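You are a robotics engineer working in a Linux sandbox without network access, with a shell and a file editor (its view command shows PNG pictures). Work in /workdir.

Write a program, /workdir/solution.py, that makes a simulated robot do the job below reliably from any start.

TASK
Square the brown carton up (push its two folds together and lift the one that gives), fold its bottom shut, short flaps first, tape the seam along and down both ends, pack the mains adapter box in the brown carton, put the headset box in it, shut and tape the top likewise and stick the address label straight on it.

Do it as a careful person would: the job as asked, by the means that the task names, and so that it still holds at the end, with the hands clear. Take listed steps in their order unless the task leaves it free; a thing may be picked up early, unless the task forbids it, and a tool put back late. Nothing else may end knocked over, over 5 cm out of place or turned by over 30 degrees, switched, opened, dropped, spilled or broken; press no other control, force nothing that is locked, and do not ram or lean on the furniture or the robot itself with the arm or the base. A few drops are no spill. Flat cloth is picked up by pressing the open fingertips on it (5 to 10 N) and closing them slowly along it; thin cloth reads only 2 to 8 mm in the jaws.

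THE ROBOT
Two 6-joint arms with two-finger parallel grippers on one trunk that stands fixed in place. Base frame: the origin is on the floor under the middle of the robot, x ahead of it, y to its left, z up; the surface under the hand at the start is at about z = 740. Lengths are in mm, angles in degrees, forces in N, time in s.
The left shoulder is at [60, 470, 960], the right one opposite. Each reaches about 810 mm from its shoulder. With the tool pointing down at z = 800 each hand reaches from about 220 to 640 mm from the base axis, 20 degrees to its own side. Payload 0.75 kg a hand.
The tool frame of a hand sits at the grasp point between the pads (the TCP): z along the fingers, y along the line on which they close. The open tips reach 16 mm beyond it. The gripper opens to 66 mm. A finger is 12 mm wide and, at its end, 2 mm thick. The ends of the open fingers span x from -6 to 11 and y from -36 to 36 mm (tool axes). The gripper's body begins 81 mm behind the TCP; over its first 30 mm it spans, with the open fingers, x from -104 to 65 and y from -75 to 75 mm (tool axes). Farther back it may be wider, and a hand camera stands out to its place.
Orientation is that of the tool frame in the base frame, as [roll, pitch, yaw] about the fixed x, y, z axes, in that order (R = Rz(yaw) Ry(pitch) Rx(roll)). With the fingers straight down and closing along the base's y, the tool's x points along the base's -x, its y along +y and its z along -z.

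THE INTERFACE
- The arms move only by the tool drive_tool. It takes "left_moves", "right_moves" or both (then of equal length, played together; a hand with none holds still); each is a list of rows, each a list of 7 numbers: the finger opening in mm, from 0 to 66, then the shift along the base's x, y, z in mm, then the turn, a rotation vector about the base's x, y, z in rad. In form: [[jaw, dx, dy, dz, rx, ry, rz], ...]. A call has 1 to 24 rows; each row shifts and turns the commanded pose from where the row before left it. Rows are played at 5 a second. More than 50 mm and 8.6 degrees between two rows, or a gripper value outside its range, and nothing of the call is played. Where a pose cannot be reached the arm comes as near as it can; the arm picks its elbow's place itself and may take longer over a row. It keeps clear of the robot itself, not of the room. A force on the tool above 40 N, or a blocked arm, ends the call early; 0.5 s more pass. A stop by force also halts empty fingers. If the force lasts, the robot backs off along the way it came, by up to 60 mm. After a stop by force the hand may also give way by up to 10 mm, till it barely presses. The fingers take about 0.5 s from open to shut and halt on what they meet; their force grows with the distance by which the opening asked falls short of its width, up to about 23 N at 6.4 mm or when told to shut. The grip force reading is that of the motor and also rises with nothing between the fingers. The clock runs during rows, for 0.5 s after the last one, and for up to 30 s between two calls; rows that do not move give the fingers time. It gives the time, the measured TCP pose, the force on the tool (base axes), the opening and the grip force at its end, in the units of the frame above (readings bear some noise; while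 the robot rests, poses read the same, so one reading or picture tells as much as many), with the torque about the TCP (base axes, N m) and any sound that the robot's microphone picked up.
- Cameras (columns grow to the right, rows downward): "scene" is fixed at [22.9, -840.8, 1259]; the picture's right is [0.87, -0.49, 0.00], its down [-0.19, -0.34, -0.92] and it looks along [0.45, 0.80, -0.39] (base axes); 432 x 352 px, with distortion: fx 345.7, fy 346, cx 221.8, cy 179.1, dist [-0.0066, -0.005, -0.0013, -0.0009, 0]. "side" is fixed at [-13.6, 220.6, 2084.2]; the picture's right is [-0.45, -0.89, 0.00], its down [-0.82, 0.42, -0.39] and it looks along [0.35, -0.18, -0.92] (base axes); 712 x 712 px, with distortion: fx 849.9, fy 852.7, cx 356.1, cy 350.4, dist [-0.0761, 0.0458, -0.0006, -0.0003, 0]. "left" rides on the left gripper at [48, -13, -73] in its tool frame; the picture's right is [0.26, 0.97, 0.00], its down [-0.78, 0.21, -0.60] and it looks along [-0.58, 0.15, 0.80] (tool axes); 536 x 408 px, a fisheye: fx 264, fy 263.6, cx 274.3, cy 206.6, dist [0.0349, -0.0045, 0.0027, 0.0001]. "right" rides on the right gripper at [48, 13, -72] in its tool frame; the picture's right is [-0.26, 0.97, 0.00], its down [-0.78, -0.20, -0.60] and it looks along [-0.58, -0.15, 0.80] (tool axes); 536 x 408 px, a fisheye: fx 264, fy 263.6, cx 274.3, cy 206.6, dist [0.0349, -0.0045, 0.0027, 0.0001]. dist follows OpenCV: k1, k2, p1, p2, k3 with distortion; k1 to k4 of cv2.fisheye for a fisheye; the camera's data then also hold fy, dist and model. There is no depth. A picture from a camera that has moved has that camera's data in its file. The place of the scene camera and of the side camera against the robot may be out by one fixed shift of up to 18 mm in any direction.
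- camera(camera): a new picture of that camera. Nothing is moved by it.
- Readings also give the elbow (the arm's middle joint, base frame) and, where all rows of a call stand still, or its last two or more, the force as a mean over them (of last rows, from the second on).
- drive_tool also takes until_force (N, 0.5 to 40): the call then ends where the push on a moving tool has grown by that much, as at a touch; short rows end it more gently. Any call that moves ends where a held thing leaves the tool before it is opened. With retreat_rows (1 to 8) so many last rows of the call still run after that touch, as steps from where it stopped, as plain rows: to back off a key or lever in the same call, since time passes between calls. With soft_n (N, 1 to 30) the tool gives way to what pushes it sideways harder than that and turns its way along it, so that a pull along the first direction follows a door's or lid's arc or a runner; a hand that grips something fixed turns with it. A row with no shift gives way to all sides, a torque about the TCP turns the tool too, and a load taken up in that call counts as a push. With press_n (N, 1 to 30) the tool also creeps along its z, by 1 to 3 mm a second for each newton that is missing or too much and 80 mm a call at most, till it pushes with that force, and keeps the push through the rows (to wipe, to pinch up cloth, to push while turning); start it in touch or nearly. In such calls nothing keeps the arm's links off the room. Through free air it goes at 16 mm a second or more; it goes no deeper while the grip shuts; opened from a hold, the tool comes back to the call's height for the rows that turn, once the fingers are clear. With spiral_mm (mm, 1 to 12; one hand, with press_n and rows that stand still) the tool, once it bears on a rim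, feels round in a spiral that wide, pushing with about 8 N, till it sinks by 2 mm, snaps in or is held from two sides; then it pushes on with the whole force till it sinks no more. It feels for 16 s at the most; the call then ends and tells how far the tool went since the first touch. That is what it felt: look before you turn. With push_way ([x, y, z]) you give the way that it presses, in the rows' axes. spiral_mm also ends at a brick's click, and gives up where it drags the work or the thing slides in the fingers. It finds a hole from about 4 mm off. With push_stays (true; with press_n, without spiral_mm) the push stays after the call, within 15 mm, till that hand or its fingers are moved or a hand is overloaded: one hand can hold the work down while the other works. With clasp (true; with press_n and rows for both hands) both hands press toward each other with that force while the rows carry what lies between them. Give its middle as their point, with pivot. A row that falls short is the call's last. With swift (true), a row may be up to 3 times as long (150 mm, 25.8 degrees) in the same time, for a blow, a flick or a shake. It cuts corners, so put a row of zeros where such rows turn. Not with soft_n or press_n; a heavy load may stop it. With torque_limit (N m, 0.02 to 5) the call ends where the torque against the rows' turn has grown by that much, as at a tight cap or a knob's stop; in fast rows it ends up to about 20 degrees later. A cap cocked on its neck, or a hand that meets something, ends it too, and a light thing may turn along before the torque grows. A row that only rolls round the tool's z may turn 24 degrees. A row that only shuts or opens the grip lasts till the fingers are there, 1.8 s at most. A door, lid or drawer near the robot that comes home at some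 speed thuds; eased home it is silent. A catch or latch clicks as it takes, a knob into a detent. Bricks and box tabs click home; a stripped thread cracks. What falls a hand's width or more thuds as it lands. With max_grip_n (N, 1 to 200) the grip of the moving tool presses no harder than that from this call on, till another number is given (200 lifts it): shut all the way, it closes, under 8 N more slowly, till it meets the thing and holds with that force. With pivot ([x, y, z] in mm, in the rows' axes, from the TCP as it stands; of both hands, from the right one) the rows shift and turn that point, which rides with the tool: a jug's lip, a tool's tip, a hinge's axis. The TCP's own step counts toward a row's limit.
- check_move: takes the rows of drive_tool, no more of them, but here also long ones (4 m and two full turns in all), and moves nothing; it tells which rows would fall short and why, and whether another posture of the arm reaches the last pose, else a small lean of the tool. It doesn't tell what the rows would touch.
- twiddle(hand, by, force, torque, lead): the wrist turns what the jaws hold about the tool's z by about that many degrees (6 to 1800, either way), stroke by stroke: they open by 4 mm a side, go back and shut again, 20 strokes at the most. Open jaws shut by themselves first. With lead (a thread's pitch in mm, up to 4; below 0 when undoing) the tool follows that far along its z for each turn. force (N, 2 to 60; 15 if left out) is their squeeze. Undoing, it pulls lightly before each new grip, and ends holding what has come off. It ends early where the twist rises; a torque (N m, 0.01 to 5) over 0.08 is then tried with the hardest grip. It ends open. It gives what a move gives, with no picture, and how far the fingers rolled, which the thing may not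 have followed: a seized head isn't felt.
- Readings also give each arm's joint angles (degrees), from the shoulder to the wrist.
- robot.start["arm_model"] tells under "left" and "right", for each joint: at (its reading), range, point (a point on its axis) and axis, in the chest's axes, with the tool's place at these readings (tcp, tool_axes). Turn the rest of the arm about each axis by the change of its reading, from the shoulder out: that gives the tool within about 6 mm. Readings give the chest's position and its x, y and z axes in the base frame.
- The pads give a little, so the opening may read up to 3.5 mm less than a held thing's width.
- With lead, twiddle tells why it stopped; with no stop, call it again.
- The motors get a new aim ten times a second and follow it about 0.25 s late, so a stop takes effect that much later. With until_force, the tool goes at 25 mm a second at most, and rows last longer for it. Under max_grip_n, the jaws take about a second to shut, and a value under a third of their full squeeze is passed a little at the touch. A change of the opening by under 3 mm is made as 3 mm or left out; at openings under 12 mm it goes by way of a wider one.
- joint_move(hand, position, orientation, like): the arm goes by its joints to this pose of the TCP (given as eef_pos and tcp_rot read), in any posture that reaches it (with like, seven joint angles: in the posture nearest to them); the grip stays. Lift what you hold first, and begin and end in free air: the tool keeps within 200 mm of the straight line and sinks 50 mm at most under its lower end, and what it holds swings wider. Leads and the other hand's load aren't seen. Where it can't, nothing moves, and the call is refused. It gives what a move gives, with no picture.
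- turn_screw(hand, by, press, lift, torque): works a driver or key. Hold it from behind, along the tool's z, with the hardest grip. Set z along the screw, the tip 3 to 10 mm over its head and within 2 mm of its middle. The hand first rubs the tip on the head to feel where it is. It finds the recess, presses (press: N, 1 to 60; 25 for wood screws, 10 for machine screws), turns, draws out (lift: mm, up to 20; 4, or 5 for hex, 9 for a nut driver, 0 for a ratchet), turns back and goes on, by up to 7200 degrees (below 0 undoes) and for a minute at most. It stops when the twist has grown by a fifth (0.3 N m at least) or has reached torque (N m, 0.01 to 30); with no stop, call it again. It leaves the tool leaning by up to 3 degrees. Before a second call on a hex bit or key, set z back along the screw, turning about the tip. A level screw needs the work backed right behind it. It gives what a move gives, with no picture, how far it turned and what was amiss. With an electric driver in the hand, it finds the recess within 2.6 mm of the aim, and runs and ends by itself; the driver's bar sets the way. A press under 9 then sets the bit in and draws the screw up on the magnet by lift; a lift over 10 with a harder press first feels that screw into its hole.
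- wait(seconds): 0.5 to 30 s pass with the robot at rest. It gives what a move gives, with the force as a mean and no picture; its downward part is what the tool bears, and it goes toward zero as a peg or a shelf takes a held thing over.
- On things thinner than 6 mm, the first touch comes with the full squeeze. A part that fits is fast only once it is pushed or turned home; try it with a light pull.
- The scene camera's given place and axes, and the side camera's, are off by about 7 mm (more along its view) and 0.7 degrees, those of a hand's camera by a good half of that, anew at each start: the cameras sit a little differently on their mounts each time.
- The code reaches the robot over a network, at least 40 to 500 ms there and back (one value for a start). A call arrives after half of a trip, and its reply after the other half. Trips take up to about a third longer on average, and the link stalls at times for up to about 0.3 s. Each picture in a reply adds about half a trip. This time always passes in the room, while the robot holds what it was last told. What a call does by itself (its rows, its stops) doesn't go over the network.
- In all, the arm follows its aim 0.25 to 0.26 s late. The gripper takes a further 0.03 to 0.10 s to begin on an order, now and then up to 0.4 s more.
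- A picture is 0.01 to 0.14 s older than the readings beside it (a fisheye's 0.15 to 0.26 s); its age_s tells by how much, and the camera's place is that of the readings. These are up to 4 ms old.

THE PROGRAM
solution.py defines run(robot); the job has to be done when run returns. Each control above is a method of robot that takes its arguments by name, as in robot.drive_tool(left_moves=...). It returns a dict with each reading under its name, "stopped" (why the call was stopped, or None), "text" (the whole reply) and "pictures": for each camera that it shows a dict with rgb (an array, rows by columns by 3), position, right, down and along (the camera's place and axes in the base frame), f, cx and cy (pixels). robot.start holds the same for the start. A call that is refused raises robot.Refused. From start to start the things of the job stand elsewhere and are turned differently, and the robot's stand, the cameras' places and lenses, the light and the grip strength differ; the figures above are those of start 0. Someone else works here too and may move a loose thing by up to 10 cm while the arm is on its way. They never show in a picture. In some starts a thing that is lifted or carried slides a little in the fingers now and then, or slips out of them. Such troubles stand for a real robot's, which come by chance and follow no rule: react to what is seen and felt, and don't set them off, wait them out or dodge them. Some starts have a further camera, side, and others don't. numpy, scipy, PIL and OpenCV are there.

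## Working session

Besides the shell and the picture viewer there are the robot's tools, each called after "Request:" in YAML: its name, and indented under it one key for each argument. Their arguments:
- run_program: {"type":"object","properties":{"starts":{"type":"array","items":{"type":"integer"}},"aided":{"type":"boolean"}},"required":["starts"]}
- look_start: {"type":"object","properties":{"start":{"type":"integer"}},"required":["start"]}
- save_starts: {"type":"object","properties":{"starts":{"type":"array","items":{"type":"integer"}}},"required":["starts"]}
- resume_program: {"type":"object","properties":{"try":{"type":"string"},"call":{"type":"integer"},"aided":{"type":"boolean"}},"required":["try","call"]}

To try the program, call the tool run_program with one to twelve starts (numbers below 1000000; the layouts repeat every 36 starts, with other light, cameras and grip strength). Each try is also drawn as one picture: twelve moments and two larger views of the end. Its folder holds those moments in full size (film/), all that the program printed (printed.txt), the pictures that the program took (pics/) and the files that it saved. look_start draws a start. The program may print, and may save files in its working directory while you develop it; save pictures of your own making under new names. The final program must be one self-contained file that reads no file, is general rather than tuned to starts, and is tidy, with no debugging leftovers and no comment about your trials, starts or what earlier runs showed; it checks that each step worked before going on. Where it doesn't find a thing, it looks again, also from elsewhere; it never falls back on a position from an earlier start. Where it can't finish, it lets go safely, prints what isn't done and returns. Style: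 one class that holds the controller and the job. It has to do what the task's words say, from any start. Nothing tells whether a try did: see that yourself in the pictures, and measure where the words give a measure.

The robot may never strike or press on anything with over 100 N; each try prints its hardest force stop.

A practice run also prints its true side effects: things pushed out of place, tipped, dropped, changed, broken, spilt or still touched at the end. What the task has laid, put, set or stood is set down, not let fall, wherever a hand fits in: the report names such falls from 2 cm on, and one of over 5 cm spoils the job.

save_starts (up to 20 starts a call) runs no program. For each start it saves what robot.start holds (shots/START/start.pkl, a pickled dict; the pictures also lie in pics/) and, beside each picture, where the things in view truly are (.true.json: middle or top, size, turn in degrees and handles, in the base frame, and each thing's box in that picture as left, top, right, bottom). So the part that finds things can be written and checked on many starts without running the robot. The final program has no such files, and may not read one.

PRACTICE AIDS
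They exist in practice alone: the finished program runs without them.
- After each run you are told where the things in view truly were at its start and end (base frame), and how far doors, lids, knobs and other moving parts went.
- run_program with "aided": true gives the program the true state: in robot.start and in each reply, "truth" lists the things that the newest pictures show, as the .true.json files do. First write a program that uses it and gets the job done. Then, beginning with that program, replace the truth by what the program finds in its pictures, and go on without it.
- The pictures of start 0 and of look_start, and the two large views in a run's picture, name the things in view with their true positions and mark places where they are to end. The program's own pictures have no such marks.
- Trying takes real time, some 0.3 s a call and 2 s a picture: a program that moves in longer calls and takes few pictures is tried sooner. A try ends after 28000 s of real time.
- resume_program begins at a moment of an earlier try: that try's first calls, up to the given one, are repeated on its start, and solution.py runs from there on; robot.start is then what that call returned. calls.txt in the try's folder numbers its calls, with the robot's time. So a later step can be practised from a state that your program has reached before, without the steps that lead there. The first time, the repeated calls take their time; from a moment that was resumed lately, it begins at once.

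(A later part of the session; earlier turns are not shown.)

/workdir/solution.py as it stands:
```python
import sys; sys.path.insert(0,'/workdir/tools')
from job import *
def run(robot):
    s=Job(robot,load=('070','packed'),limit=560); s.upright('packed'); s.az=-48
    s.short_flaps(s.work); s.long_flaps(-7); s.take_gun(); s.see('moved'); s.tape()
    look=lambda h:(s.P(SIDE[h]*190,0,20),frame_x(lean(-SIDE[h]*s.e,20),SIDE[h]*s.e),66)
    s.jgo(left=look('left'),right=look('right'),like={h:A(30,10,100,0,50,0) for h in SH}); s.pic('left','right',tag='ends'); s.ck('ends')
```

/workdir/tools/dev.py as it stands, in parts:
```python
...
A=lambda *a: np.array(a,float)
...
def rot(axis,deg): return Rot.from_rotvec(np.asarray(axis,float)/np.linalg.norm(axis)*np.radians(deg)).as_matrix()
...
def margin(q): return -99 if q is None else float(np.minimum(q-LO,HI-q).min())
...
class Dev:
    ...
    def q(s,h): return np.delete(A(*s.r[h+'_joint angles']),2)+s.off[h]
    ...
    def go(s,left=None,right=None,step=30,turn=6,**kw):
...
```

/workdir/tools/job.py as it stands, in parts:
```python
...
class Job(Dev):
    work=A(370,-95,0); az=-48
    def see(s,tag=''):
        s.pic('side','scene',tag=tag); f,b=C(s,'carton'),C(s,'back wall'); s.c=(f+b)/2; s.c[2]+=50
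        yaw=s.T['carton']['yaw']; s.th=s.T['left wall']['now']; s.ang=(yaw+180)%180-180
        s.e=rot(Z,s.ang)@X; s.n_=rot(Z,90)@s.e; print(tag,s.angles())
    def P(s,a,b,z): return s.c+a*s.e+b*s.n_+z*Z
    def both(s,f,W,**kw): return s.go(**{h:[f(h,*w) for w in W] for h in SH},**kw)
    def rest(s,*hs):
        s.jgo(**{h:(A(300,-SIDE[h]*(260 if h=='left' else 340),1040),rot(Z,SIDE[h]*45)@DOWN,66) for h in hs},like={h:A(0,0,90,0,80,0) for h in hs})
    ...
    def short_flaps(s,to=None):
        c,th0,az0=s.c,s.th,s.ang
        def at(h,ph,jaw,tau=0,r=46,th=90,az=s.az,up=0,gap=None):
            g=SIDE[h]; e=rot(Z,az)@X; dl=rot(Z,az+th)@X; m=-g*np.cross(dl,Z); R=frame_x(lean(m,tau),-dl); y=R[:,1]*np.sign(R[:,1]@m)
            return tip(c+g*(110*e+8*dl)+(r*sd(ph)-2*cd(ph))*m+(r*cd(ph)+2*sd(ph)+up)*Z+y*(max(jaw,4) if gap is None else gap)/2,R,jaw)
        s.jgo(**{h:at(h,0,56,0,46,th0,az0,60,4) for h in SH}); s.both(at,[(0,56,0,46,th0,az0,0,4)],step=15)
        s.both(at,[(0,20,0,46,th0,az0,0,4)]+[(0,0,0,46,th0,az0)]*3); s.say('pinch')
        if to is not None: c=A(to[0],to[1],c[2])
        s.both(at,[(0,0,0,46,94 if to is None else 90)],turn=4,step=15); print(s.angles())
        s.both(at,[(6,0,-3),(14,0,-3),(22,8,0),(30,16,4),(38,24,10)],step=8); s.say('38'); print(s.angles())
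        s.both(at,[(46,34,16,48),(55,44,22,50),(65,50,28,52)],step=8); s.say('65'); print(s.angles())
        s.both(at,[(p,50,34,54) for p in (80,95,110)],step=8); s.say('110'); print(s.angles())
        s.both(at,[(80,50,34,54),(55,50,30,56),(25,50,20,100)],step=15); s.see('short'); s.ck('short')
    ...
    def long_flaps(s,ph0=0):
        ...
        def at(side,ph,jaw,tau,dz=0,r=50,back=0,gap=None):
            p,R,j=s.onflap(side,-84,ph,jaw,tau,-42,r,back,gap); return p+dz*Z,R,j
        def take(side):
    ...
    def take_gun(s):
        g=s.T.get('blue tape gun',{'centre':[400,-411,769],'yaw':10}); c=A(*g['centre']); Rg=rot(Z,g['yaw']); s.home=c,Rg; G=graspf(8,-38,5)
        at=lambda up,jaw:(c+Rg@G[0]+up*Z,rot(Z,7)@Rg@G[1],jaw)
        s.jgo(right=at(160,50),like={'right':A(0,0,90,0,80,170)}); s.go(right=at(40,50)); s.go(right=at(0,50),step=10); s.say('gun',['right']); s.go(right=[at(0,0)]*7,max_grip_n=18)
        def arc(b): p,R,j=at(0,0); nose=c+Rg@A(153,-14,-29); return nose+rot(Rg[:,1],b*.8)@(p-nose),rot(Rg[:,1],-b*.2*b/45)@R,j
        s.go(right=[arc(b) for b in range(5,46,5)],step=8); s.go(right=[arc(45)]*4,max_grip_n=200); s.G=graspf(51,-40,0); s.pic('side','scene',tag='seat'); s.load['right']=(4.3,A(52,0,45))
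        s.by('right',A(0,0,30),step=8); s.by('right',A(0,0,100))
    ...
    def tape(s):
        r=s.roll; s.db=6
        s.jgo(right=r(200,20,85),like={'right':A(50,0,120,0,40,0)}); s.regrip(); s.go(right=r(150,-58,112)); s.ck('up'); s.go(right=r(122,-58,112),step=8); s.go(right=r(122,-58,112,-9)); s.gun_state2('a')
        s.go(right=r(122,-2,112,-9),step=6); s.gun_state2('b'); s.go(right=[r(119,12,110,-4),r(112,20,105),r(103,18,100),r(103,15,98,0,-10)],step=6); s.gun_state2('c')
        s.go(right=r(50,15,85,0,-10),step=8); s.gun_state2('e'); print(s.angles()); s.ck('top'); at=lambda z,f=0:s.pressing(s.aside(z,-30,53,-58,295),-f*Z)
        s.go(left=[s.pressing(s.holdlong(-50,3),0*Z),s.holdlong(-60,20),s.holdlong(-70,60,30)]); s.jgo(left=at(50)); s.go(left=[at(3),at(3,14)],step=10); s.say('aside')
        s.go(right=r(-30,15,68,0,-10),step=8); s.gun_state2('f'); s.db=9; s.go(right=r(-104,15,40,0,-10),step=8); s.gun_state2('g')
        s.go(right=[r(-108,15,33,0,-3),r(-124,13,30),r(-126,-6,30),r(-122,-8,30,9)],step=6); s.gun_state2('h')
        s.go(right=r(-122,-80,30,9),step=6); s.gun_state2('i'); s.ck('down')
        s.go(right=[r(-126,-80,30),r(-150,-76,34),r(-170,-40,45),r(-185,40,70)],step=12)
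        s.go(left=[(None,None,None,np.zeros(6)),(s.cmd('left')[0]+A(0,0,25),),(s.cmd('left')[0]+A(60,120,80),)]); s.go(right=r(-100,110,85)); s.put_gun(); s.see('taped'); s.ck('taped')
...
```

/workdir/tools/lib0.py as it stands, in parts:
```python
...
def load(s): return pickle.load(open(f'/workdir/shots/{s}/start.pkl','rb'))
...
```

```bash
cd /workdir; cat tools/sq.py tools/gun.py tools/dry.py tools/geo.py; cat tools/v.py tools/film.py tools/callat.py tools/lib0.py
```

```text
from dev import *
def runno(): return int(os.path.basename(os.getcwd()).split('_')[0])
def hand(e,tilt,mode='o'):
    z=np.sin(np.radians(tilt))*e-np.cos(np.radians(tilt))*Z
    R=frame_x(z,-e); P=np.array([(11,0,16),(-1,0,16),(-6,0,3)])@R.T
    return R,(66 if mode=='o' else 0),e*(P@e).max()+Z*P[:,2].min()
class Sq:
    def __init__(s,d,lt=15,rt=25):
        s.d=d; c=d.T['carton']; s.e=e=rot(Z,c['yaw'])@X; s.n=rot(Z,90)@e; s.c=A(*c['centre'][:2],740); s.L=s.c-112*e; s.F=s.c+262*e
        s.RL,_,s.ol=hand(e,lt); s.RR,_,s.orr=hand(-e,rt)
    def pl(s,a,z): return (s.L+s.e*a+Z*z-s.ol,s.RL,66)
    def pr(s,a,z): return (s.F-s.e*a+Z*z-s.orr,s.RR,66)
    def arc(s,th,inn=0,dn=0):
        t=np.radians(th); return s.pr(152-152*np.cos(t)+inn,152*np.sin(t)-dn)
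    def pop(s):
        d=s.d; pl,pr=s.pl,s.pr
        d.go(left=pl(-12,60),right=pr(-12,60),step=40,turn=8); d.go(left=pl(-12,8),right=pr(-12,8),step=15)
        s.zl=zl=pl(0,8)[0][2]-d.pose('left')[0][2]+1; zr=pr(0,8)[0][2]-d.pose('right')[0][2]+1
        d.go(left=pl(-12,zl),right=pr(-12,zr)); d.go(left=pl(14,zl),right=pr(14,zr),step=5)
        d.go(right=pr(20,45),step=8)
        for a in range(26,62,6):
            if d.T['left wall']['now']>8: break
            if d.go(left=pl(8+a/2,zl),right=pr(a,45),step=6): break
        d.go(left=[pl(12,zl)]*4,right=[s.arc(t,14) for t in(30,40,50,60)],step=12)
    def setl(q,t):
        q.RL=frame_x(np.sin(np.radians(t))*q.e-np.cos(np.radians(t))*Z,-q.n); P=np.array([(5,2,16),(5,-2,16)])@q.RL.T; q.ol=q.e*(P@q.e).max()+Z*P[:,2].min()
        q.pl=lambda a,z:(q.L+q.e*a+Z*z-q.ol,q.RL,0)
    def edge(q,th,tilt,inn=0,dn=0):
        t=np.radians(th); R=hand(-q.e,tilt)[0]; F=q.c+q.e*(107+146*np.cos(t)+3)+Z*(3.5+146*np.sin(t)+3)
        return (F-q.e*inn-Z*dn-R@A(-12,0,-12),R,66)
def pointing(az,down,up='h'):
    z=rot(Z,az)@rot(Y,down)@X
    return frame_x(z,-Z if up=='h' else Z)
def C(d,n): return A(*d.T[n]['centre'])
def stage1(d):
    q=Sq(d,25,20); q.setl(25); q.pop()
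    q.setl(34); d.go(left=q.pl(11,q.zl+1),right=q.arc(76,10,4),step=8); print(d.angles())
    d.go(left=[q.pl(8,q.zl+1),q.pl(3,q.zl+1),q.pl(0,q.zl+1),q.pl(-8,10)],right=[q.arc(65,4),q.arc(50,0),q.arc(40,-4),q.arc(28,-30,-20)],step=8)
    d.go(left=q.pl(-60,200),right=q.arc(40,-40,-110),step=40); return q
def standup(d,q,to=A(400,-110,0)):
    d.pic('side'); print(d.angles())
    e,n=q.e,q.n; hinge=C(d,'back bottom flap')+37*n-45*e
    Rp=lambda a:frame_x(np.sin(np.radians(a))*n-np.cos(np.radians(a))*Z,e)
    z=Rp(45)[:,2]; p=hinge-75*n
    d.go(right=[(p-70*z+40*Z,Rp(45),66),(p-30*z,Rp(45),66),(p+8*z,Rp(45),66)],step=25,turn=8); d.say('in',['right'])
    arc=lambda a:hinge+64*(-np.cos(np.radians(a))*n+np.sin(np.radians(a))*Z)
    d.go(right=[(arc(5),None,40),(arc(15),None,25),(arc(30),None,12),(arc(45),None,0),(arc(45),None,0)],step=8); d.say('pinch',['right']); print(d.angles())
    d.go(right=[(hinge-50*n+140*Z,Rp(35)),(A(to[0]-30,to[1],995),Rp(0)),(A(to[0],to[1],1000),Rp(-15))],step=20,turn=5); d.pic('side','scene'); print(d.angles())
    d.go(right=(A(to[0],to[1],975),Rp(-15)),step=8); d.say('down',['right']); print(d.angles())
    d.go(right=[(None,None,20),(None,None,40),(None,None,66)]); d.by('right',A(10,0,60)); d.by('right',A(-40,-120,30)); d.pic('side','scene'); print(d.angles())
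def standup(d,q,to=A(400,-60,0),yawin=20,side=1):
    d.pic('side'); print(d.angles())
    e,n=q.e,q.n; th=np.radians(d.T['left wall']['now']); c=C(d,'carton'); L=c-110*e
    F=c+e*(107+146*np.cos(th)+3)+Z*(146*np.sin(th)+3)
    # carton frame K: columns (toward L, toward bottom, normal)
    def K(g): a=-np.cos(np.radians(g))*e-np.sin(np.radians(g))*Z; return np.column_stack([a,-n,np.cross(a,-n)])
    G=frame_x(A(np.cos(np.radians(yawin)),-np.sin(np.radians(yawin)),0),side*Y); g0=A(14,15,0)
    P=lambda F,K_,back=0:(F+K_@(g0-back*G[:,2]),K_@G)
    d.go(right=[(P(F,K(30),70)[0]+60*Z,K(30)@G,66),P(F,K(30),50),P(F,K(30))],step=25,turn=8); d.say('in',['right']); print(d.q('right'))
    Fl=lambda g:L+370*(np.cos(np.radians(g))*e+np.sin(np.radians(g))*Z)
    d.go(right=[P(F+10*Z,K(28))+(30,),P(Fl(17)-8*e,K(24))+(0,),P(Fl(20),K(20)),P(Fl(20),K(20))],step=10); d.say('pinch',['right']); print(d.angles())
    a=Y; K1=np.column_stack([a,Z,np.cross(a,Z)]); F1=to-185*a+865*Z
    d.go(right=[P(Fl(20)+80*Z,K(5)),P(F1+110*Z,slerp(K(5),K1,.5)),P(F1+60*Z,K1)],step=20,turn=6); d.pic('side','scene'); print(d.angles(),d.q('right'))
    d.go(right=P(F1-3*Z,K1),step=8); d.say('down',['right']); print(d.angles())
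    d.go(right=[(None,None,15),(None,None,25),(None,None,40),(None,None,66)]); d.go(right=[P(F1,K1,60),P(F1+100*Z,K1,80)]); d.pic('side','scene'); print(d.angles())
class Sleeve:
    def __init__(s,d):
        s.d=d; f,b=C(d,'carton'),C(d,'back wall'); s.c=(f+b)/2; s.c[2]=0; s.th=d.T['left wall']['now']
        s.az=np.degrees(np.arctan2(*(b-f)[1::-1]))-s.th
    def pinch(s,h,th,az,c=None,up=0,jaw=None,tilt=30,off=35):
        c=s.c if c is None else c; sg=1 if h=='left' else -1; e=rot(Z,az)@X; dl=rot(Z,az+th)@X
        z=sg*dl*np.sin(np.radians(tilt))-Z*np.cos(np.radians(tilt))
        return (c-sg*108*e+sg*off*dl+Z*975-z*up,frame_x(z,-sg*dl*s.fs[h]),jaw)
    fs={'left':1,'right':1}
    def both(s,W,**kw): return s.d.go(**{h:[s.pinch(h,*w[:2],**w[2]) for w in W] for h in SH},**kw)
TIP=A(5,0,16)
def tip(p,R,jaw=None,pt=TIP): return (p-R@pt,R,jaw)
def lean(v,deg): return unit(v)*np.sin(np.radians(deg))-Z*np.cos(np.radians(deg))
def sd(a): return np.sin(np.radians(a))
def cd(a): return np.cos(np.radians(a))
class Box:
    def __init__(s,d,z=916):
        s.d=d; f,b=C(d,'carton'),C(d,'back wall'); s.c=(f+b)/2; s.c[2]=z; s.th=d.T['left wall']['now']
        s.az=d.T['carton']['yaw']; s.e=rot(Z,s.az)@X; s.n=rot(Z,90)@s.e; s.dl=rot(Z,s.th)@s.e
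    def P(s,a,b,z): return s.c+a*s.e+b*s.n+z*Z
def straddle(b,h,a,z,jaw,side=1,roll=35,tau=35,inn=48,W=73):
    sg=1 if h=='left' else -1
    R=rot(b.e,side*roll)@frame_x(lean(sg*b.e,tau),-sg*b.e); y=R[:,1]*np.sign(R[:,1]@b.n)*side
    return tip(b.P(-sg*(108-a),side*(W-inn),z)+y*(jaw/2+1),R,jaw)
def hold2(b,z,jaw=66,a=55,n=15,tau=35,roll=20):
    R=rot(b.e,roll)@frame_x(lean(b.e,tau),-b.n); y=R[:,1]*np.sign(R[:,1]@b.e)
    return tip(b.P(a,n,z)-y*(jaw/2+1),R,jaw)
from sq import *
ROLLER=A(141,-51,0)
def gunR(t,g):
    u=-(t*cd(g)+Z*sd(g)); w=np.cross(Z,t); return np.column_stack([u,np.cross(w,u),w])
def grasp(beta,u=-45,depth=2):
    return A(u,-14,-depth),frame_x(A(sd(beta),0,-cd(beta)),-X)
def graspf(beta,u=-34,depth=2):
    return A(u,-14,-depth),frame_x(A(sd(beta),0,-cd(beta)),X)
def gunpose(p,t,g,G,jaw=0):
    R=gunR(t,g); return (p+R@(G[0]-ROLLER),R@G[1],jaw)
BODY=np.array([(x,y,z) for x,y in((-110,0),(65,0),(0,75),(0,-75)) for z in(-75,-120)]+[(0,0,16),(0,0,-200)],float)
"""dry run of solution.py: ideal robot; the carton is assumed to be where the job means it to be."""
import sys,runpy,os,pickle,tempfile; sys.path.insert(0,'/workdir/tools')
import dev, job, geo, numpy as np
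from dev import *
os.chdir(tempfile.mkdtemp())
st=pickle.load(open('/workdir/shots/17/start.pkl','rb')); st['truth']=[]
class R:
    start=st; Refused=RuntimeError
    def __getattr__(s,n): return lambda **k:{**st,'stopped':None}
Dev.q=lambda s,h: s.cq[h] if h in s.cq else np.delete(A(*s.r[h+'_joint angles']),2)+s.off[h]
Dev.pic=lambda s,*a,**k:None
Dev.angles=lambda s:''
def see(s,tag=''):
    if tag=='lozenge': s.c=s.work+A(-20,-20,916); s.ang=-90; s.th=17
    else: s.c=s.work+A(0,0,float(os.environ.get('TOP',getattr(s,'top',916)))); s.ang=s.az; s.th=65 if tag=='open' else 88
    if tag in('carried','flipped','splayed','packed'): s.c=s.place+A(0,0,s.c[2]); s.ang=-82
    s.T.update({'mains adapter box':dict(centre=[367,221,758],yaw=-178,size=[100,54,36]),'headset box':dict(centre=[370,327,756],yaw=116,size=[85,52,32])})
    s.e=rot(Z,s.ang)@X; s.n_=rot(Z,90)@s.e
job.Job.see=see
def regrip(s): pass
job.Job.regrip=regrip
if os.environ.get('AZ'): job.Job.az=float(os.environ['AZ'])
YW=float(os.environ.get('YW',-70))
out=sys.stdout; sys.stdout=open(os.devnull,'w')
old=Dev.play
def play(s,Q,**k):
    for h in Q:
        for q,*_ in Q[h]: lo.setdefault(h,[]).append(q)
    import traceback; tb=[f for f in traceback.extract_stack() if f.filename.endswith(('job.py','solution.py')) and f.name!='both'][-1]; key=(tb.name,tb.lineno)
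    for i in range(len(next(iter(Q.values())))):
        P={h:geo.armpts(h,*(Q[h][i][:2] if h in Q else (s.cq[h],s.jaw[h]))) for h in SH}
        if getattr(s,'G',None) is not None: p,R=fk('right',Q['right'][i][0] if 'right' in Q else s.cq['right']); Rg=R@s.G[1].T; P['right'].update(geo.gunpts(p-Rg@s.G[0],Rg))
        g=geo.gap(P['left'],P['right'])
        if g[0]<near.get(key,(25,))[0]: near[key]=g
    return old(s,Q,**k)
Dev.play=play
for x in (sys.argv[1:] or [390]):
    lo={}; near={}; job.Job.work=A(float(x),YW,0)
    try: runpy.run_path('/workdir/solution.py')['run'](R())
    except Exception as e:
        import traceback; tb=traceback.extract_tb(e.__traceback__); print('FAIL',[(f.name,f.lineno) for f in tb if 'solution' in f.filename or 'job.py' in f.filename],repr(e)[:200],file=out)
    for h in lo: print(x,h,np.min(lo[h],0).round(),np.max(lo[h],0).round(),file=out)
    if near: print('  near',near,file=out)
from dev import *
def box(lo,hi,step=12):
    g=np.stack(np.meshgrid(*[np.linspace(a,b,max(2,int((b-a)/step)+1)) for a,b in zip(lo,hi)],indexing='ij'),-1).reshape(-1,3)
    return g[((g==lo)|(g==hi)).any(1)]
def finger(sg):
    return np.array([(x,sg*y,z) for z,x0,x1,t in[(z,-1-(16-z)*.4,11+(16-z)*.2,2+(16-z)*.31) for z in np.arange(16,-50,-4)]+[(z,-32,22,24) for z in(-52,-58,-66,-74,-80)] for x in np.linspace(x0,x1,5) for y in(0,t)])
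def handpts(h,jaw):
    y=13*SG[h]
    P={'rail':box((-36,-75,-111),(22,75,-81),8),'housing':np.vstack([A(-82,0,-104.6)+box((-22,-22,-18),(22,22,12),8)@rot(Y,25).T,box((-70,-15,-135),(-30,15,-108))]),'fisheye':box((38,y-13,-98),(65,y+13,-70)),'wrist':box((-28,-28,-225),(28,28,-111))}
    P['finger+']=finger(1)+A(0,jaw/2,0); P['finger-']=finger(-1)-A(0,jaw/2,0); return P
def armpts(h,q,jaw):
    p,R,el,w=fk(h,q,True); P={k:p+v@R.T for k,v in handpts(h,jaw).items()}
    F=frame(w-el,A(.01,1,.02)); P['forearm']=el+box((-26,-26,0),(26,26,300),20)@F.T; return P
from scipy.spatial import cKDTree
def gap(Pa,Pb):
    nb=[k for k,v in Pb.items() for _ in v]; T=cKDTree(np.vstack(list(Pb.values()))); best=(1e9,)
    for k,v in Pa.items():
        d,i=T.query(v); j=d.argmin()
        if d[j]<best[0]: best=(round(d[j]),k,nb[i[j]])
    return best
def gunpts(p,R):
    a=np.linspace(0,6.28,30); roll=np.array([(35+54*np.cos(t),8+54*np.sin(t),z) for t in a for z in(-27,0,27)])
    return {k:p+v@R.T for k,v in {'handle':box((-153,-25,-17),(-22,-3,17),8),'roll':roll,'nose':box((60,-63,-29),(153,0,29))}.items()}

def flapangles(P):
    """P in carton frame (a,b,z above hinge): where each flap first meets the points"""
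    a,b,z=P.T; o={}
    for k,u,w,L,W in(('L',a+108,b,71,72),('R',108-a,b,71,72)):
        m=(np.hypot(u,z)<L)&(abs(w)<W); o[k]=np.degrees(np.arctan2(u[m],z[m])).max() if m.any() else 0
    for k,u in(('far',73-b),('near',73+b)):
        m=(np.hypot(u,z)<77)&(abs(a)<110)&(z>0); o[k]=np.degrees(np.arctan2(u[m],z[m])).min() if m.any() else 99
    return o
"""v.py RUN cols width pat[:x0,y0,x1,y1] ... -> view/a.png (gamma-lifted)"""
import sys,glob,pickle,os; sys.path.insert(0,'/workdir/tools')
from lib0 import *
run=sorted(glob.glob('/workdir/runs/%s*'%(sys.argv[1] if sys.argv[1]!='-' else '')))[-1]; cols,W=int(sys.argv[2]),int(sys.argv[3]); ims=[]; names=[]
for a in sys.argv[4:]:
    pats,_,crop=a.partition(':')
    for p in pats.split('+'):
        for f in sorted(glob.glob(f'{run}/p*{p}*.pkl')):
            im=pickle.load(open(f,'rb'))['p']['rgb']
            if crop: b=list(map(int,crop.split(','))); im=im[b[1]:b[3],b[0]:b[2]]
            H=int(W*.76); k=min(W/im.shape[1],H/im.shape[0]); im=cv2.resize(im,None,fx=k,fy=k,interpolation=cv2.INTER_CUBIC if k>1 else cv2.INTER_AREA)[:H,:W]; o=np.zeros((H,W,3),np.uint8); o[:im.shape[0],:im.shape[1]]=255*(im/255.)**.8
            ims.append(o); names.append(os.path.basename(f)[1:-4])
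sheet(ims,cols,'/workdir/view/a.png',names); print(run,len(ims))
import sys,glob,cv2,numpy as np
run=sorted(glob.glob('/workdir/runs/%s*'%(sys.argv[1] if sys.argv[1]!='-' else '')))[-1]
idx=[int(i) for i in sys.argv[2].split(',')]; fs=sorted(glob.glob(run+'/film/*.png')); b=list(map(int,sys.argv[3].split(','))) if len(sys.argv)>3 else None
cols=int(sys.argv[4]) if len(sys.argv)>4 else min(3,len(idx)); W=1200//cols if cols>1 else 700
ims=[]
for i in idx:
    im=cv2.imread(fs[i]); H0,W0=im.shape[:2]
    if b: im=im[H0*b[1]//100:H0*b[3]//100,W0*b[0]//100:W0*b[2]//100]
    k=W/im.shape[1]; im=cv2.resize(im,None,fx=k,fy=k,interpolation=cv2.INTER_CUBIC); im=(255*(im/255.)**.7).astype(np.uint8); cv2.putText(im,fs[i].split('/')[-1],(4,16),0,.5,(0,255,255),1); ims.append(im)
while len(ims)%cols: ims.append(0*ims[0])
cv2.imwrite('/workdir/view/a.png',np.vstack([np.hstack(ims[i:i+cols]) for i in range(0,len(ims),cols)])); print(run,H0,W0)
import sys,glob,re
run,name=sys.argv[1:3]; d=glob.glob('/workdir/runs/%s*'%run)[0]
t=float(re.search(r'ck %s t=([\d.]+)'%name,open(d+'/printed.txt').read())[1])
L=[l.split() for l in open(d+'/calls.txt') if l[0].isdigit()]
print(d.split('/')[-1],[l[0] for l in L if float(l[1])<=t+.05][-1])
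import pickle,json,glob,os,numpy as np,cv2
from PIL import Image, ImageDraw
def load(s): return pickle.load(open(f'/workdir/shots/{s}/start.pkl','rb'))
def truth(s):
    T={}
    for f in glob.glob(f'/workdir/shots/{s}/pics/*.true.json'):
        for t in json.load(open(f))['things']: T[t['name']]=t
    return T
def sheet(ims,cols,path,labels=None):
    h=max(i.shape[0] for i in ims); w=max(i.shape[1] for i in ims)
    rows=(len(ims)+cols-1)//cols
    S=np.zeros((rows*h,cols*w,3),np.uint8)
    for k,i in enumerate(ims):
        i=np.ascontiguousarray(i[...,:3]).copy()
        if labels: cv2.putText(i,str(labels[k]),(4,16),cv2.FONT_HERSHEY_SIMPLEX,0.55,(255,255,0),2)
        S[k//cols*h:k//cols*h+i.shape[0],k%cols*w:k%cols*w+i.shape[1]]=i
    Image.fromarray(S).save(path)
```

```bash
cd /workdir; cat tools/e1.py tools/e2.py tools/e3.py tools/layouts.py; cat runs/024_start17/solution.py; ls runs/070_start17 | head -50; cat shots/17/pics/*side.true.json | head -c 5000
```

```text
import sys; sys.path.insert(0,'/workdir/tools')
from dev import *; from lib0 import *
from scipy.optimize import least_squares
import itertools
def corners(t):
    R=rot(Z,t['yaw']); return A(*t['centre'])+np.array(list(itertools.product(*[(-s/2,s/2) for s in t['size']])))@R.T
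def moved(c,x):
    c=dict(c); R=Rot.from_rotvec(np.radians(x[3:6])).as_matrix(); c['position']=c['position']+x[:3]
    for k in('right','down','along'): c[k]=R@c[k]
    return c
if __name__=='__main__':
  for s in range(0,12):
    d=load(s)
    for cam in ('left','right','side','scene'):
        c=d['pictures'][cam]; T=[t for t in json.load(open(f'/workdir/shots/{s}/pics/000_{cam}.true.json'))['things'] if 'box' in t and 'size' in t and 'centre' in t and 'gun' not in t['name'] and 'leaf' not in t['name']]
        def f(x):
            m=moved(c,x); o=[]
            for t in T:
                uv=project(m,corners(t)); o+=list(np.r_[uv.min(0),uv.max(0)]-t['box'])
            return np.r_[o,x[:3]/30,x[3:]/30]
        r=least_squares(f,np.zeros(6),loss='soft_l1'); print(s,cam,len(T),r.x,'rms0 %.1f rms %.1f'%(np.sqrt(np.mean(f(np.zeros(6))**2)),np.sqrt(np.mean(r.fun**2))))
import sys,glob; sys.path.insert(0,'/workdir/tools')
from dev import *; from lib0 import *; from e1 import moved
from scipy.optimize import least_squares
from scipy.ndimage import map_coordinates, gaussian_filter
def feat(rgb):
    f=np.log(cv2.GaussianBlur(rgb.astype(np.float32),(0,0),.7)+6); return f[...,0]-f[...,1], cv2.GaussianBlur(rgb.astype(np.float32),(0,0),.7).max(2)
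def fit(c,segs,x0=None):
    F,V=feat(c['rgb']); P=[];N=[]
    for a,b,n in segs:
        for t in np.linspace(.03,.97,int(np.linalg.norm(b-a)/5)): P.append(a+(b-a)*t); N.append((unit(b-a),n))
    P=np.array(P); D=np.array([n[0] for n in N]); O=np.array([n[1] for n in N]); x=np.zeros(6) if x0 is None else x0
    for rng_ in (45,25,10,5,4):
        m=moved(c,x); uv=project(m,P); t=project(m,P+D)-uv; n=np.stack([t[:,1],-t[:,0]],1); n/=np.linalg.norm(n,axis=1)[:,None]
        n*=np.sign(((project(m,P+O)-uv)*n).sum(1))[:,None]
        s=np.arange(-rng_-5,rng_+5.1,.5); Q=uv[:,None]+s[None,:,None]*n[:,None]
        f=map_coordinates(F,[Q[...,1],Q[...,0]],order=1,cval=0); v=map_coordinates(V,[Q[...,1],Q[...,0]],order=1,cval=0)
        k=8; g=(f[:,k-3:-k-3]-f[:,k+3:-k+3 or None]); ok=(f[:,:-2*k]>.12)&(f[:,2*k:]<-.08)&(v[:,:-2*k]>45)&(v[:,2*k:]>45); g=np.where(ok,g,0)
        j=g.argmax(1); good=g.max(1)>.12; T=uv+s[k:-k][j][:,None]*n
        if good.sum()<25: return None
        def res(x): return np.r_[((project(moved(c,x),P[good])-T[good])*n[good]).sum(1),x[:3]/15,x[3:]/4]
        r=least_squares(res,x,loss='soft_l1',f_scale=max(1,rng_/8)); x=r.x
    cov=np.linalg.inv(r.jac.T@r.jac)
    return x,good.sum(),np.sqrt(np.mean(r.fun[:-6]**2)),np.sqrt(np.diag(cov)),T[good],r.jac[:-6].T@r.jac[:-6]
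def flat(t):
    c=A(*t['centre']); e=rot(Z,t['yaw'])@X; f=np.cross(Z,e); g=lambda a,b,z:c*[1,1,0]+a*e+b*f+z*Z
    return [(g(-111.5,-123,745),g(-111.5,123,745),-e),(g(261,-123,749),g(261,123,749),e),(g(-110,-126,746),g(260,-126,748),-f),(g(-110,126,746),g(260,126,748),f)]
if __name__=='__main__':
  for run in ('005_start17','005_start24'):
    out=[];ims=[]
    for f in sorted(glob.glob(f'/workdir/runs/{run}/p*cal*.pkl')):
        d=pickle.load(open(f,'rb')); c=d['p']; h=d['cam']; segs=flat(d['T']['carton']); o=fit(c,segs)
        if o is None: continue
        x=o[0]; q=np.delete(A(*d['r'][h+'_joint angles']),2); p=A(*d['r'][h+'_eef_pos']); R=Rot.from_euler('xyz',d['r'][h+'_tcp_rot'],degrees=True).as_matrix()
        Rr=Rot.from_rotvec(np.radians(x[3:])).as_matrix(); tip=c['position']+x[:3]+Rr@(p-c['position'])-p
        if len(out)%3==0: print(h[0],q.astype(int),'tcp',tip,'rot(tool)',R.T@x[3:],o[1],'%.2f'%o[2],o[3][[0,2,3]])
        out.append(dict(h=h,q=q,p=p,R=R,x=x,c={k:v for k,v in c.items() if k!='rgb'},H=o[5],rms=o[2],n=o[1],f=f,F=d['r'][h+'_ft_force']))
        im=c['rgb'].copy()
        for a,b,n in segs:
            L=np.linspace(a,b,20); cv2.polylines(im,[project(c,L).astype(np.int32)],False,(255,0,0),1); cv2.polylines(im,[project(moved(c,x),L).astype(np.int32)],False,(0,255,255),1)
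        ims.append(im)
    pickle.dump(out,open(f'/workdir/tools/cal_{run}.pkl','wb'))
    if run.endswith('17'): sheet(ims[::12],3,'/workdir/view/a.png')
import sys,glob; sys.path.insert(0,'/workdir/tools')
from dev import *
from scipy.optimize import least_squares
np.set_printoptions(precision=2)
def axes(h,q):
    s=SG[h]; R1=rot(Z,s*q[0]); el=SH[h]+R1@rot(Y,q[1])@A(60,0,300); R3=R1@rot(Y,q[1]+q[2]); w=el+R3[:,2]*300
    R4=R3@rot(Z,s*q[3]); R5=R4@rot(Y,q[4]); R=R5@rot(Z,s*q[5])
    return np.array([s*Z,R1[:,1],R1[:,1],s*R3[:,2],R4[:,1],s*R5[:,2]]),np.array([SH[h],SH[h],el,w,w,w]),R
def grav(h,q):
    ax,pt,R=axes(h,q); el,w=pt[2],pt[3]
    M=[(0.8,(SH[h]+el)/2+(el-SH[h])*.15,1),(0.75,el+(w-el)*.6,2),(0.75,w+R@A(-15,0,80),5)]
    return np.array([sum(ax[j]@np.cross(c-pt[j],-9.81*m*Z)/1000 for m,c,k in M if k>=j) for j in range(6)])
for run in ('005_start17','005_start24'):
  L=pickle.load(open(f'/workdir/tools/cal_{run}.pkl','rb'))
  for h in SH:
    D=[o for o in L if o['h']==h and o['rms']<1.7]
    if not D: continue
    prev=None
    for o in D:
        o['g']=grav(h,o['q']); o['dir']=np.zeros(6) if prev is None else np.sign(o['q']-prev); prev=o['q']
        w,V=np.linalg.eigh(o['H']+1e-6*np.eye(6)); cov=V@np.diag(1/w)@V.T*4+np.diag([1,1,1,.04,.04,.04]); o['W']=np.linalg.cholesky(np.linalg.inv(cov)).T
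    def pred(o,x):
        dq=x[:6]+x[12:18]*o['g']+x[18:24]*np.tanh(o['g']/.03)+x[24:30]*o['dir']
        p0,R0=fk(h,o['q']); p1,R1=fk(h,o['q']+dq); cp=R0.T@(o['c']['position']-p0)
        return np.r_[p1+R1@(cp+x[6:9])-o['c']['position'],np.degrees(Rot.from_matrix(R1@Rot.from_rotvec(np.radians(x[9:12])).as_matrix()@R0.T).as_rotvec())]
    for name,pri in (('off',[4,0,0,0]),('off+comp',[4,2,0,0]),('off+comp+play',[4,2,1,0]),('all',[4,2,1,1])):
        sg=np.r_[[pri[0]]*6,[4]*3,[.5]*3,[pri[1]]*6,[pri[2]]*6,[pri[3]]*6]+1e-4
        r=least_squares(lambda y:np.r_[np.concatenate([o['W']@(pred(o,y*sg)-o['x']) for o in D]),y],np.zeros(30),loss='soft_l1'); x=r.x*sg
        E=np.array([pred(o,x)-o['x'] for o in D])
        print(run[4:],h,name,'chi %.2f'%np.sqrt(np.mean(r.fun[:-30]**2)),'med err',np.median(np.abs(E),0))
        if name in('off','all'): print('   off',x[:6],'cam',x[6:12],*(('\n   comp',x[12:18],'play',x[18:24],'dir',x[24:]) if name=='all' else ()))
import sys,json,glob; sys.path.insert(0,'/workdir/tools')
from dev import *
out={}
for s in range(36):
    st=pickle.load(open(f'/workdir/shots/{s}/start.pkl','rb')); T={}
    for f in glob.glob(f'/workdir/shots/{s}/pics/*.true.json'):
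        j=json.load(open(f)); j=j if isinstance(j,list) else j.get('things',j)
        for t in j: T[t['name']]=t
    E=[]
    for c in st['pictures'].values():
        o=ortho(c,100,900,-600,500,740,4.).astype(float); g=(o[...,1]>1.12*o[...,0])&(o[...,1]>1.05*o[...,2])&(o[...,1]>40); cnt=g.sum(1); ok=np.where(cnt>25)[0]
        if len(ok) and c['model']!='fisheye': E.append(900-4*ok.max())
    out[s]=dict(edge=float(np.median(E)),T=T)
pickle.dump(out,open('/workdir/tools/layouts.pkl','wb'))
k=.19; W,H=int(1250*k),int(700*k); ims=[]
for s,L in out.items():
    im=np.full((H,W,3),255,np.uint8); px=lambda p:(int((520-p[1])*k),int((830-p[0])*k))
    cv2.line(im,px((L['edge'],520)),px((L['edge'],-730)),(0,150,0),1)
    def box(c,yaw,x0,x1,y0,y1,col,t=1): R=rot(Z,yaw); cv2.polylines(im,[np.array([px(A(*c)+R@A(x,y,0)) for x,y in((x0,y0),(x1,y0),(x1,y1),(x0,y1))])],True,col,t)
    for n,col in(('mains adapter box',(160,160,0)),('headset box',(200,0,255)),('label feeder',(0,0,0)),('blue tape gun',(255,0,0)),('address label',(150,150,150))):
        if n in L['T']: t=L['T'][n]; box(t['centre'],t['yaw'],-t['size'][0]/2,t['size'][0]/2,-t['size'][1]/2,t['size'][1]/2,col)
    t=L['T']['brown carton']; box(t['centre'],t['yaw'],-112,260,-125,125,(0,100,200))
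    cv2.line(im,px((150,0)),px((830,0)),(220,220,220),1); cv2.line(im,px((400,520)),px((400,-730)),(220,220,220),1); cv2.putText(im,str(s),(2,12),0,.45,(0,0,255),1); cv2.rectangle(im,(0,0),(W-1,H-1),(0,0,0),1); ims.append(im)
cv2.imwrite('/workdir/view/a.png',np.vstack([np.hstack(ims[i:i+6]) for i in range(0,36,6)]))
print([int(L['edge']) for L in out.values()])
import sys; sys.path.insert(0,'/workdir/tools')
from sq import *
def run(robot):
    d=Dev(robot,OFF17)
    q=stage1(d); standup(d,q)
calls.txt
ck_flipped.pkl
ck_packed.pkl
ck_splayed.pkl
film
film.png
p023_a_side.pkl
p024_a_scene.pkl
p025_carried_side.pkl
p026_carried_scene.pkl
p027_lift_side.pkl
p028_lift_scene.pkl
p029_half_side.pkl
p030_half_scene.pkl
p031_over_side.pkl
p032_over_scene.pkl
p033_flipped_side.pkl
p034_flipped_scene.pkl
p035_splayed_side.pkl
p036_splayed_scene.pkl
p037_put_side.pkl
p038_put_scene.pkl
p039_packed_side.pkl
p040_packed_scene.pkl
p041_put_side.pkl
p042_put_scene.pkl
p043_packed_side.pkl
p044_packed_scene.pkl
pics
printed.txt
servo.log
solution.py
{"time_s": 0.0, "things": [{"name": "brown carton", "centre": [366.0, 0.0, 742.0], "size": [220.0, 101.0, 4.0], "yaw": -90.0, "tilt": 0, "foot_top_z": [740.0, 743.0]}, {"name": "mains adapter box", "centre": [370.0, 208.0, 758.0], "size": [100.0, 54.0, 36.0], "yaw": -178.0, "tilt": 0, "foot_top_z": [740.0, 776.0], "box": [443, 406, 501, 478]}, {"name": "brown carton inside", "top": [321.0, 0.0, 818.0], "size": [208.0, 138.0], "yaw": -90.0}, {"name": "headset box", "centre": [370.0, 327.0, 756.0], "size": [85.0, 52.0, 32.0], "yaw": 116.0, "tilt": 0, "foot_top_z": [740.0, 772.0], "box": [511, 458, 574, 498]}, {"name": "address label", "centre": [481.0, 255.0, 815.0], "size": [76.0, 114.0, 0.0], "yaw": -90.0, "tilt": 0, "foot_top_z": [814.0, 816.0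], "box": [436, 468, 518, 567]}, {"name": "brown carton front bottom flap", "centre": [277.0, 0.0, 742.0], "handles": [[247.0, 36.0, 742.0]], "moves": "turns", "axis": [0.0, 1.0, 0.0], "pivot": [315.0, 0.0, 742.0], "now": 0.0, "shut_open": [90.0, 0.0], "box": [347, 315, 445, 381]}, {"name": "brown carton left bottom flap", "centre": [281.0, 35.0, 748.0], "handles": [[251.0, 11.0, 749.0]], "moves": "turns", "axis": [0.0, -1.0, 0.03], "pivot": [319.0, 35.0, 748.0], "now": 0.0, "shut_open": [90.0, 0.0], "box": [349, 317, 445, 391]}, {"name": "brown carton left wall", "centre": [366.0, 35.0, 748.0], "moves": "turns", "axis": [-1.0, 0.0, 0.0], "pivot": [366.0, -40.0, 749.0], "now": 2.0, "shut_open": [90.0, 0.0], "box": [321, 352, 429, 442]}, {"name": "brown carton back bottom flap", "centre": [277.0, -150.0, 751.0], "handles": [[247.0, -186.0, 751.0]], "moves": "turns", "axis": [0.0, -1.0, 0.0], "pivot": [315.0, -150.0, 751.0], "now": 0.0, "shut_open": [90.0, 0.0], "box": [238, 264, 367, 349]}, {"name": "brown carton back wall", "centre": [366.0, -150.0, 751.0], "moves": "turns", "axis": [-1.0, 0.0, 0.0], "pivot": [366.0, -260.0, 749.0], "now": 178.0, "shut_open": [90.0, 0.0], "box": [205, 296, 349, 402]}, {"name": "brown carton left top flap", "centre": [451.0, 35.0, 748.0], "handles": [[481.0, 35.0, 748.0]], "moves": "turns", "axis": [0.0, 1.0, -0.03], "pivot": [413.0, 35.0, 748.0], "now": 0.0, "shut_open": [90.0, 0.0], "box": [299, 399, 402, 483]}, {"name": "brown carton front top flap", "centre": [455.0, 0.0, 742.0], "handles": [[485.0, 0.0, 742.0]], "moves": "turns", "axis": [0.0, -1.0, 0.0], "pivot": [417.0, 0.0, 742.0], "now": 0.0, "shut_open": [90.0, 0.0], "box": [260, 401, 380, 485]}, {"name": "brown carton back top flap", "centre": [455.0, -150.0, 751.0], "handles":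 [[485.0, -150.0, 751.0]], "moves": "turns", "axis": [0.0, 1.0, 0.0], "pivot": [417.0, -150.0, 751.0], "now": 0.0, "shut_open": [90.0, 0.0], "box": [182, 344, 317, 441]}, {"name": "label feeder", "centre": [507.0, 255.0, 777.0], "size": [120.0, 118.0, 75.0], "yaw": -90.0, "tilt": 0, "foot_top_z": [740.0, 815.0], "box": [410, 480, 523, 595]}, {"name": "blue tape gun", "centre": [400.0, -411.0, 769.0], "size": [307.0, 125.0, 58.0], "yaw": 10.0, "tilt": 0, "foot_top_z": [740.0, 798.0], "handles": [[311.0, -444.0, 769.0]], "box": [58, 217, 170, 371]}]}
```

View /workdir/start0/pics/000_side.png

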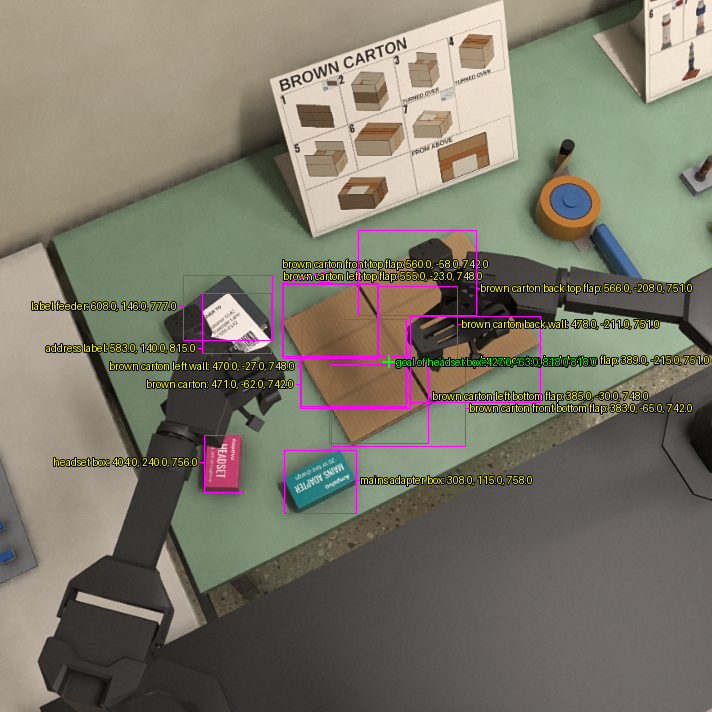

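```bash
cd /workdir; cat > /tmp/dbg.py <<'E'
import re
s=open('/workdir/tools/dry.py').read()
if 'VERB' not in s:
    s=s.replace("    for i in range(len(next(iter(Q.values())))):\n","    if os.environ.get('VERB'):\n        for h in Q:\n            qs=np.array([q[0] for q in Q[h]])\n            if min(margin(q) for q in qs)<8 or abs(qs[:,4]).min()<18: print(key,h,qs[0].round(),qs[-1].round(),'min|q5| %.0f'%abs(qs[:,4]).min(),file=out)\n    for i in range(len(next(iter(Q.values())))):\n")
    open('/workdir/tools/dry.py','w').write(s)
E
python3 /tmp/dbg.py; VERB=1 TOP=841 AZ=-46 YW=-95 python3 tools/dry.py 385
```

```text
('take', 47) left [ 56.  11. 108. -16.  20.  22.] [ 56.  21. 102. -18.  16.  23.] min|q5| 16
('take', 47) left [ 56.  21. 102. -18.  16.  23.] [ 56.  21. 102. -18.  16.  23.] min|q5| 16
('long_flaps', 59) left [ 74.  28.  90. -33.  25.  53.] [ 57.  28. 104. 101.  23. -65.] min|q5| 10
FAIL [('run', 5), ('long_flaps', 59), ('finish', 50)] RuntimeError('left unreachable wp4 t1.00 [320.8 -30.3 820.2] q=[  62.9   33.4  101.7  140.7   -2.1 -121.7] from [ 61.5  32.5 102.4  72.4   2.6 -51.6]')
385 left [ 52.   9.  42. -80.  10. -74.] [ 79.  50. 109. 116.  92. 119.]
385 right [  19.  -13.   53.   -3.   44. -110.] [ 44.  48. 108.  43.  92.  38.]
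  near {('short_flaps', 35): (18, 'rail', 'rail'), ('take', 47): (19, 'rail', 'rail')}
```

```bash
cd /workdir; sed -i 's/p,R,j=s.onflap(side,-84,ph,jaw,tau,-42,r,back,gap)/p,R,j=s.onflap(side,-84,ph,jaw,tau,-s.sig,r,back,gap)/; s/    work=A(370,-95,0); az=-48/    work=A(370,-95,0); az=-48; sig=42/' tools/job.py
cat > tools/scan.py <<'E'
import sys,os,pickle,tempfile,itertools; sys.path.insert(0,'/workdir/tools')
import dev, job, numpy as np
from dev import *
os.chdir(tempfile.mkdtemp())
st=pickle.load(open('/workdir/shots/17/start.pkl','rb')); st['truth']=[]
class R:
    start=st; Refused=RuntimeError
    def __getattr__(s,n): return lambda **k:{**st,'stopped':None}
Dev.q=lambda s,h: s.cq[h] if h in s.cq else np.delete(A(*s.r[h+'_joint angles']),2)+s.off[h]
Dev.pic=lambda s,*a,**k:None
Dev.angles=lambda s:''
Dev.ck=lambda s,n:0
dev.watchdog=lambda l:0
def see(s,tag=''):
    s.c=s.work+A(0,0,s.top); s.ang=s.az; s.th=88; s.e=rot(Z,s.ang)@X; s.n_=rot(Z,90)@s.e
job.Job.see=see; job.Job.regrip=lambda s:0
out=sys.stdout; sys.stdout=open(os.devnull,'w')
def play(s,Q,**k):
    import traceback; tb=[f for f in traceback.extract_stack() if f.filename.endswith(('job.py',)) and f.name!='both']; key=(tb[0].name,tb[-1].lineno)
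    for h in Q:
        qs=np.array([q[0] for q in Q[h]]); s.cq[h]=qs[-1]; s.jaw[h]=Q[h][-1][1]
        L.append((min(margin(q) for q in qs),abs(qs[:,4]).min(),h[0],key))
Dev.play=play
def trial(x,y,az,top,sig):
    global L; L=[]
    s=job.Job(R()); s.work=A(x,y,0); s.az=az; s.top=top; s.sig=sig; s.rest('left','right'); s.see(); o=''
    for f in (lambda:s.short_flaps(),lambda:s.long_flaps(),lambda:(s.take_gun(),L.clear(),s.tape())):
        L.clear()
        try:
            f(); a=min(L); o+=' | m%2.0f%s%d'%(a[0],a[2],a[3][1])
            for h in 'lr':
                b=min((l for l in L if l[2]==h),key=lambda l:l[1]); o+=' %s%2.0f@%d'%(h,b[1],b[3][1])
        except Exception as e: o+=' | FAIL '+str(e)[:22]; s.rest('left','right')
    print(x,y,az,top,sig,o,file=out)
for a in itertools.product(*[map(float,v.split(',')) for v in sys.argv[1:]]): trial(*map(int,a))
E
timeout 500 python3 tools/scan.py 370,440 -95,-130 -46,-56 841 42,28
```

```text
370 -95 -46 841 42  | m22l32 l31@34 r74@32 | m22l60 l 1@50 r43@53 | m 5r92 l 1@142 r19@92
370 -95 -46 841 28  | m22l32 l31@34 r74@32 | m20l49 l18@65 r43@53 | m 5r92 l19@142 r19@92
370 -95 -56 841 42  | m24l32 l27@34 r66@34 | m28r57 l 6@50 r36@53 | FAIL right unreachable wp0 
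370 -95 -56 841 28  | m24l32 l27@34 r66@34 | m26l49 l 9@65 r36@53 | FAIL right unreachable wp0 
370 -130 -46 841 42  | FAIL unsupported operand ty | FAIL left unreachable wp3 t | m 5r92 l22@142 r19@92
370 -130 -46 841 28  | FAIL unsupported operand ty | m12l49 l22@65 r44@53 | m 5r92 l22@142 r19@92
370 -130 -56 841 42  | m 7l32 l32@34 r66@34 | m26l47 l 6@50 r36@53 | FAIL right unreachable wp1 
370 -130 -56 841 28  | m 7l32 l32@34 r66@34 | m20l49 l13@65 r36@53 | FAIL right unreachable wp1 
440 -95 -46 841 42  | FAIL unsupported operand ty | FAIL unsupported operand ty | m 5r92 l17@142 r19@92
440 -95 -46 841 28  | FAIL unsupported operand ty | FAIL unsupported operand ty | m 5r92 l17@142 r19@92
440 -95 -56 841 42  | FAIL left unreachable wp1 t | m15r57 l11@65 r45@53 | FAIL unsupported operand ty
440 -95 -56 841 28  | FAIL left unreachable wp1 t | m15r57 l11@65 r45@53 | FAIL unsupported operand ty
440 -130 -46 841 42  | FAIL unsupported operand ty | m13r57 l10@50 r52@53 | m 5r92 l22@142 r19@92
440 -130 -46 841 28  | FAIL unsupported operand ty | m 7l49 l21@65 r52@53 | m 5r92 l22@142 r19@92
440 -130 -56 841 42  | FAIL unsupported operand ty | m19r57 l14@50 r44@53 | FAIL unsupported operand ty
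440 -130 -56 841 28  | FAIL unsupported operand ty | m16l49 l16@65 r44@53 | FAIL unsupported operand ty
```

```bash
cd /workdir; sed -i 's/s.az=-48$/s.az=-48; s.sig=28/' solution.py; sed -i 's/for h in SH}); s.both(at,\[(0,56,0,46,th0,az0,0,4)\],step=15)/for h in SH},like={h:A(30,10,100,0,50,0) for h in SH}); s.both(at,[(0,56,0,46,th0,az0,0,4)],step=15)/' tools/job.py; VERB=1 TOP=841 AZ=-46 YW=-95 python3 tools/dry.py 372
```

```text
('shut', 65) left [ 67.  29.  90. -37.  22.  49.] [ 67.  34.  94. -56.  16.  69.] min|q5| 16
('tape', 142) left [ 67.  34.  94. -56.  16.  69.] [ 64.  23.  99. -38.  18.  48.] min|q5| 16
('tape', 144) right [ 90.  43.  53. -58.  87.  36.] [ 94.  64.  28. -70.  99.  23.] min|q5| 87
('tape', 145) right [ 94.  64.  29. -70.  98.  24.] [ 94.  69.  32. -69.  96.  31.] min|q5| 96
FAIL [('run', 5), ('tape', 146)] RuntimeError('right unreachable wp1 t1.00 [191.8 118.6 896.9] q=[ 94.5  70.4  23.5 -63.6  95.7  30.1] from [ 94.3  68.6  29.3 -64.7  94.5  32.2]')
372 left [ 43.  14.  46. -64.  16. -50.] [ 80.  49.  99.  88.  90. 122.]
372 right [   7.  -13.   27.  -70.   20. -116.] [ 94.  69. 136.  55.  99. 162.]
  near {('short_flaps', 35): (18, 'rail', 'rail'), ('take', 47): (19, 'rail', 'rail'), ('long_flaps', 55): (14, 'housing', 'rail'), ('tape', 143): (14, 'finger-', 'nose'), ('tape', 144): (23, 'rail', 'roll')}
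```

```bash
cd /workdir; python3 - <<'E'
s=open('tools/job.py').read()
s=s.replace("s.go(right=r(-122,-80,30,9),step=6)","s.go(right=r(-122,-74,33,9),step=6)")
s=s.replace("s.go(right=[r(-126,-80,30),r(-150,-76,34),r(-170,-40,45),r(-185,40,70)],step=12)","s.go(right=[r(-128,-74,34),r(-150,-60,45),r(-170,-20,60),r(-185,40,75)],step=12)")
open('tools/job.py','w').write(s)
E
VERB=1 TOP=841 AZ=-46 YW=-95 python3 tools/dry.py 372
```

```text
('shut', 65) left [ 67.  29.  90. -37.  22.  49.] [ 67.  34.  94. -56.  16.  69.] min|q5| 16
('tape', 142) left [ 67.  34.  94. -56.  16.  69.] [ 64.  23.  99. -38.  18.  48.] min|q5| 16
('tape', 144) right [ 90.  43.  53. -58.  87.  36.] [ 94.  64.  28. -70.  99.  23.] min|q5| 87
('tape', 145) right [ 94.  64.  30. -69.  98.  24.] [ 93.  64.  39. -67.  93.  34.] min|q5| 93
('tape', 146) right [ 93.  63.  40. -66.  93.  35.] [ 82.  24.  65. -36.  70.  41.] min|q5| 70
372 left [ 28.  14.  46. -64.  16. -50.] [ 80.  49. 107.  88.  90. 122.]
372 right [   7.  -13.   27.  -70.   20. -117.] [ 94.  64. 136.  55.  99. 164.]
  near {('short_flaps', 35): (18, 'rail', 'rail'), ('take', 47): (19, 'rail', 'rail'), ('long_flaps', 55): (14, 'housing', 'rail'), ('tape', 143): (14, 'finger-', 'nose'), ('tape', 144): (23, 'rail', 'roll')}
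```

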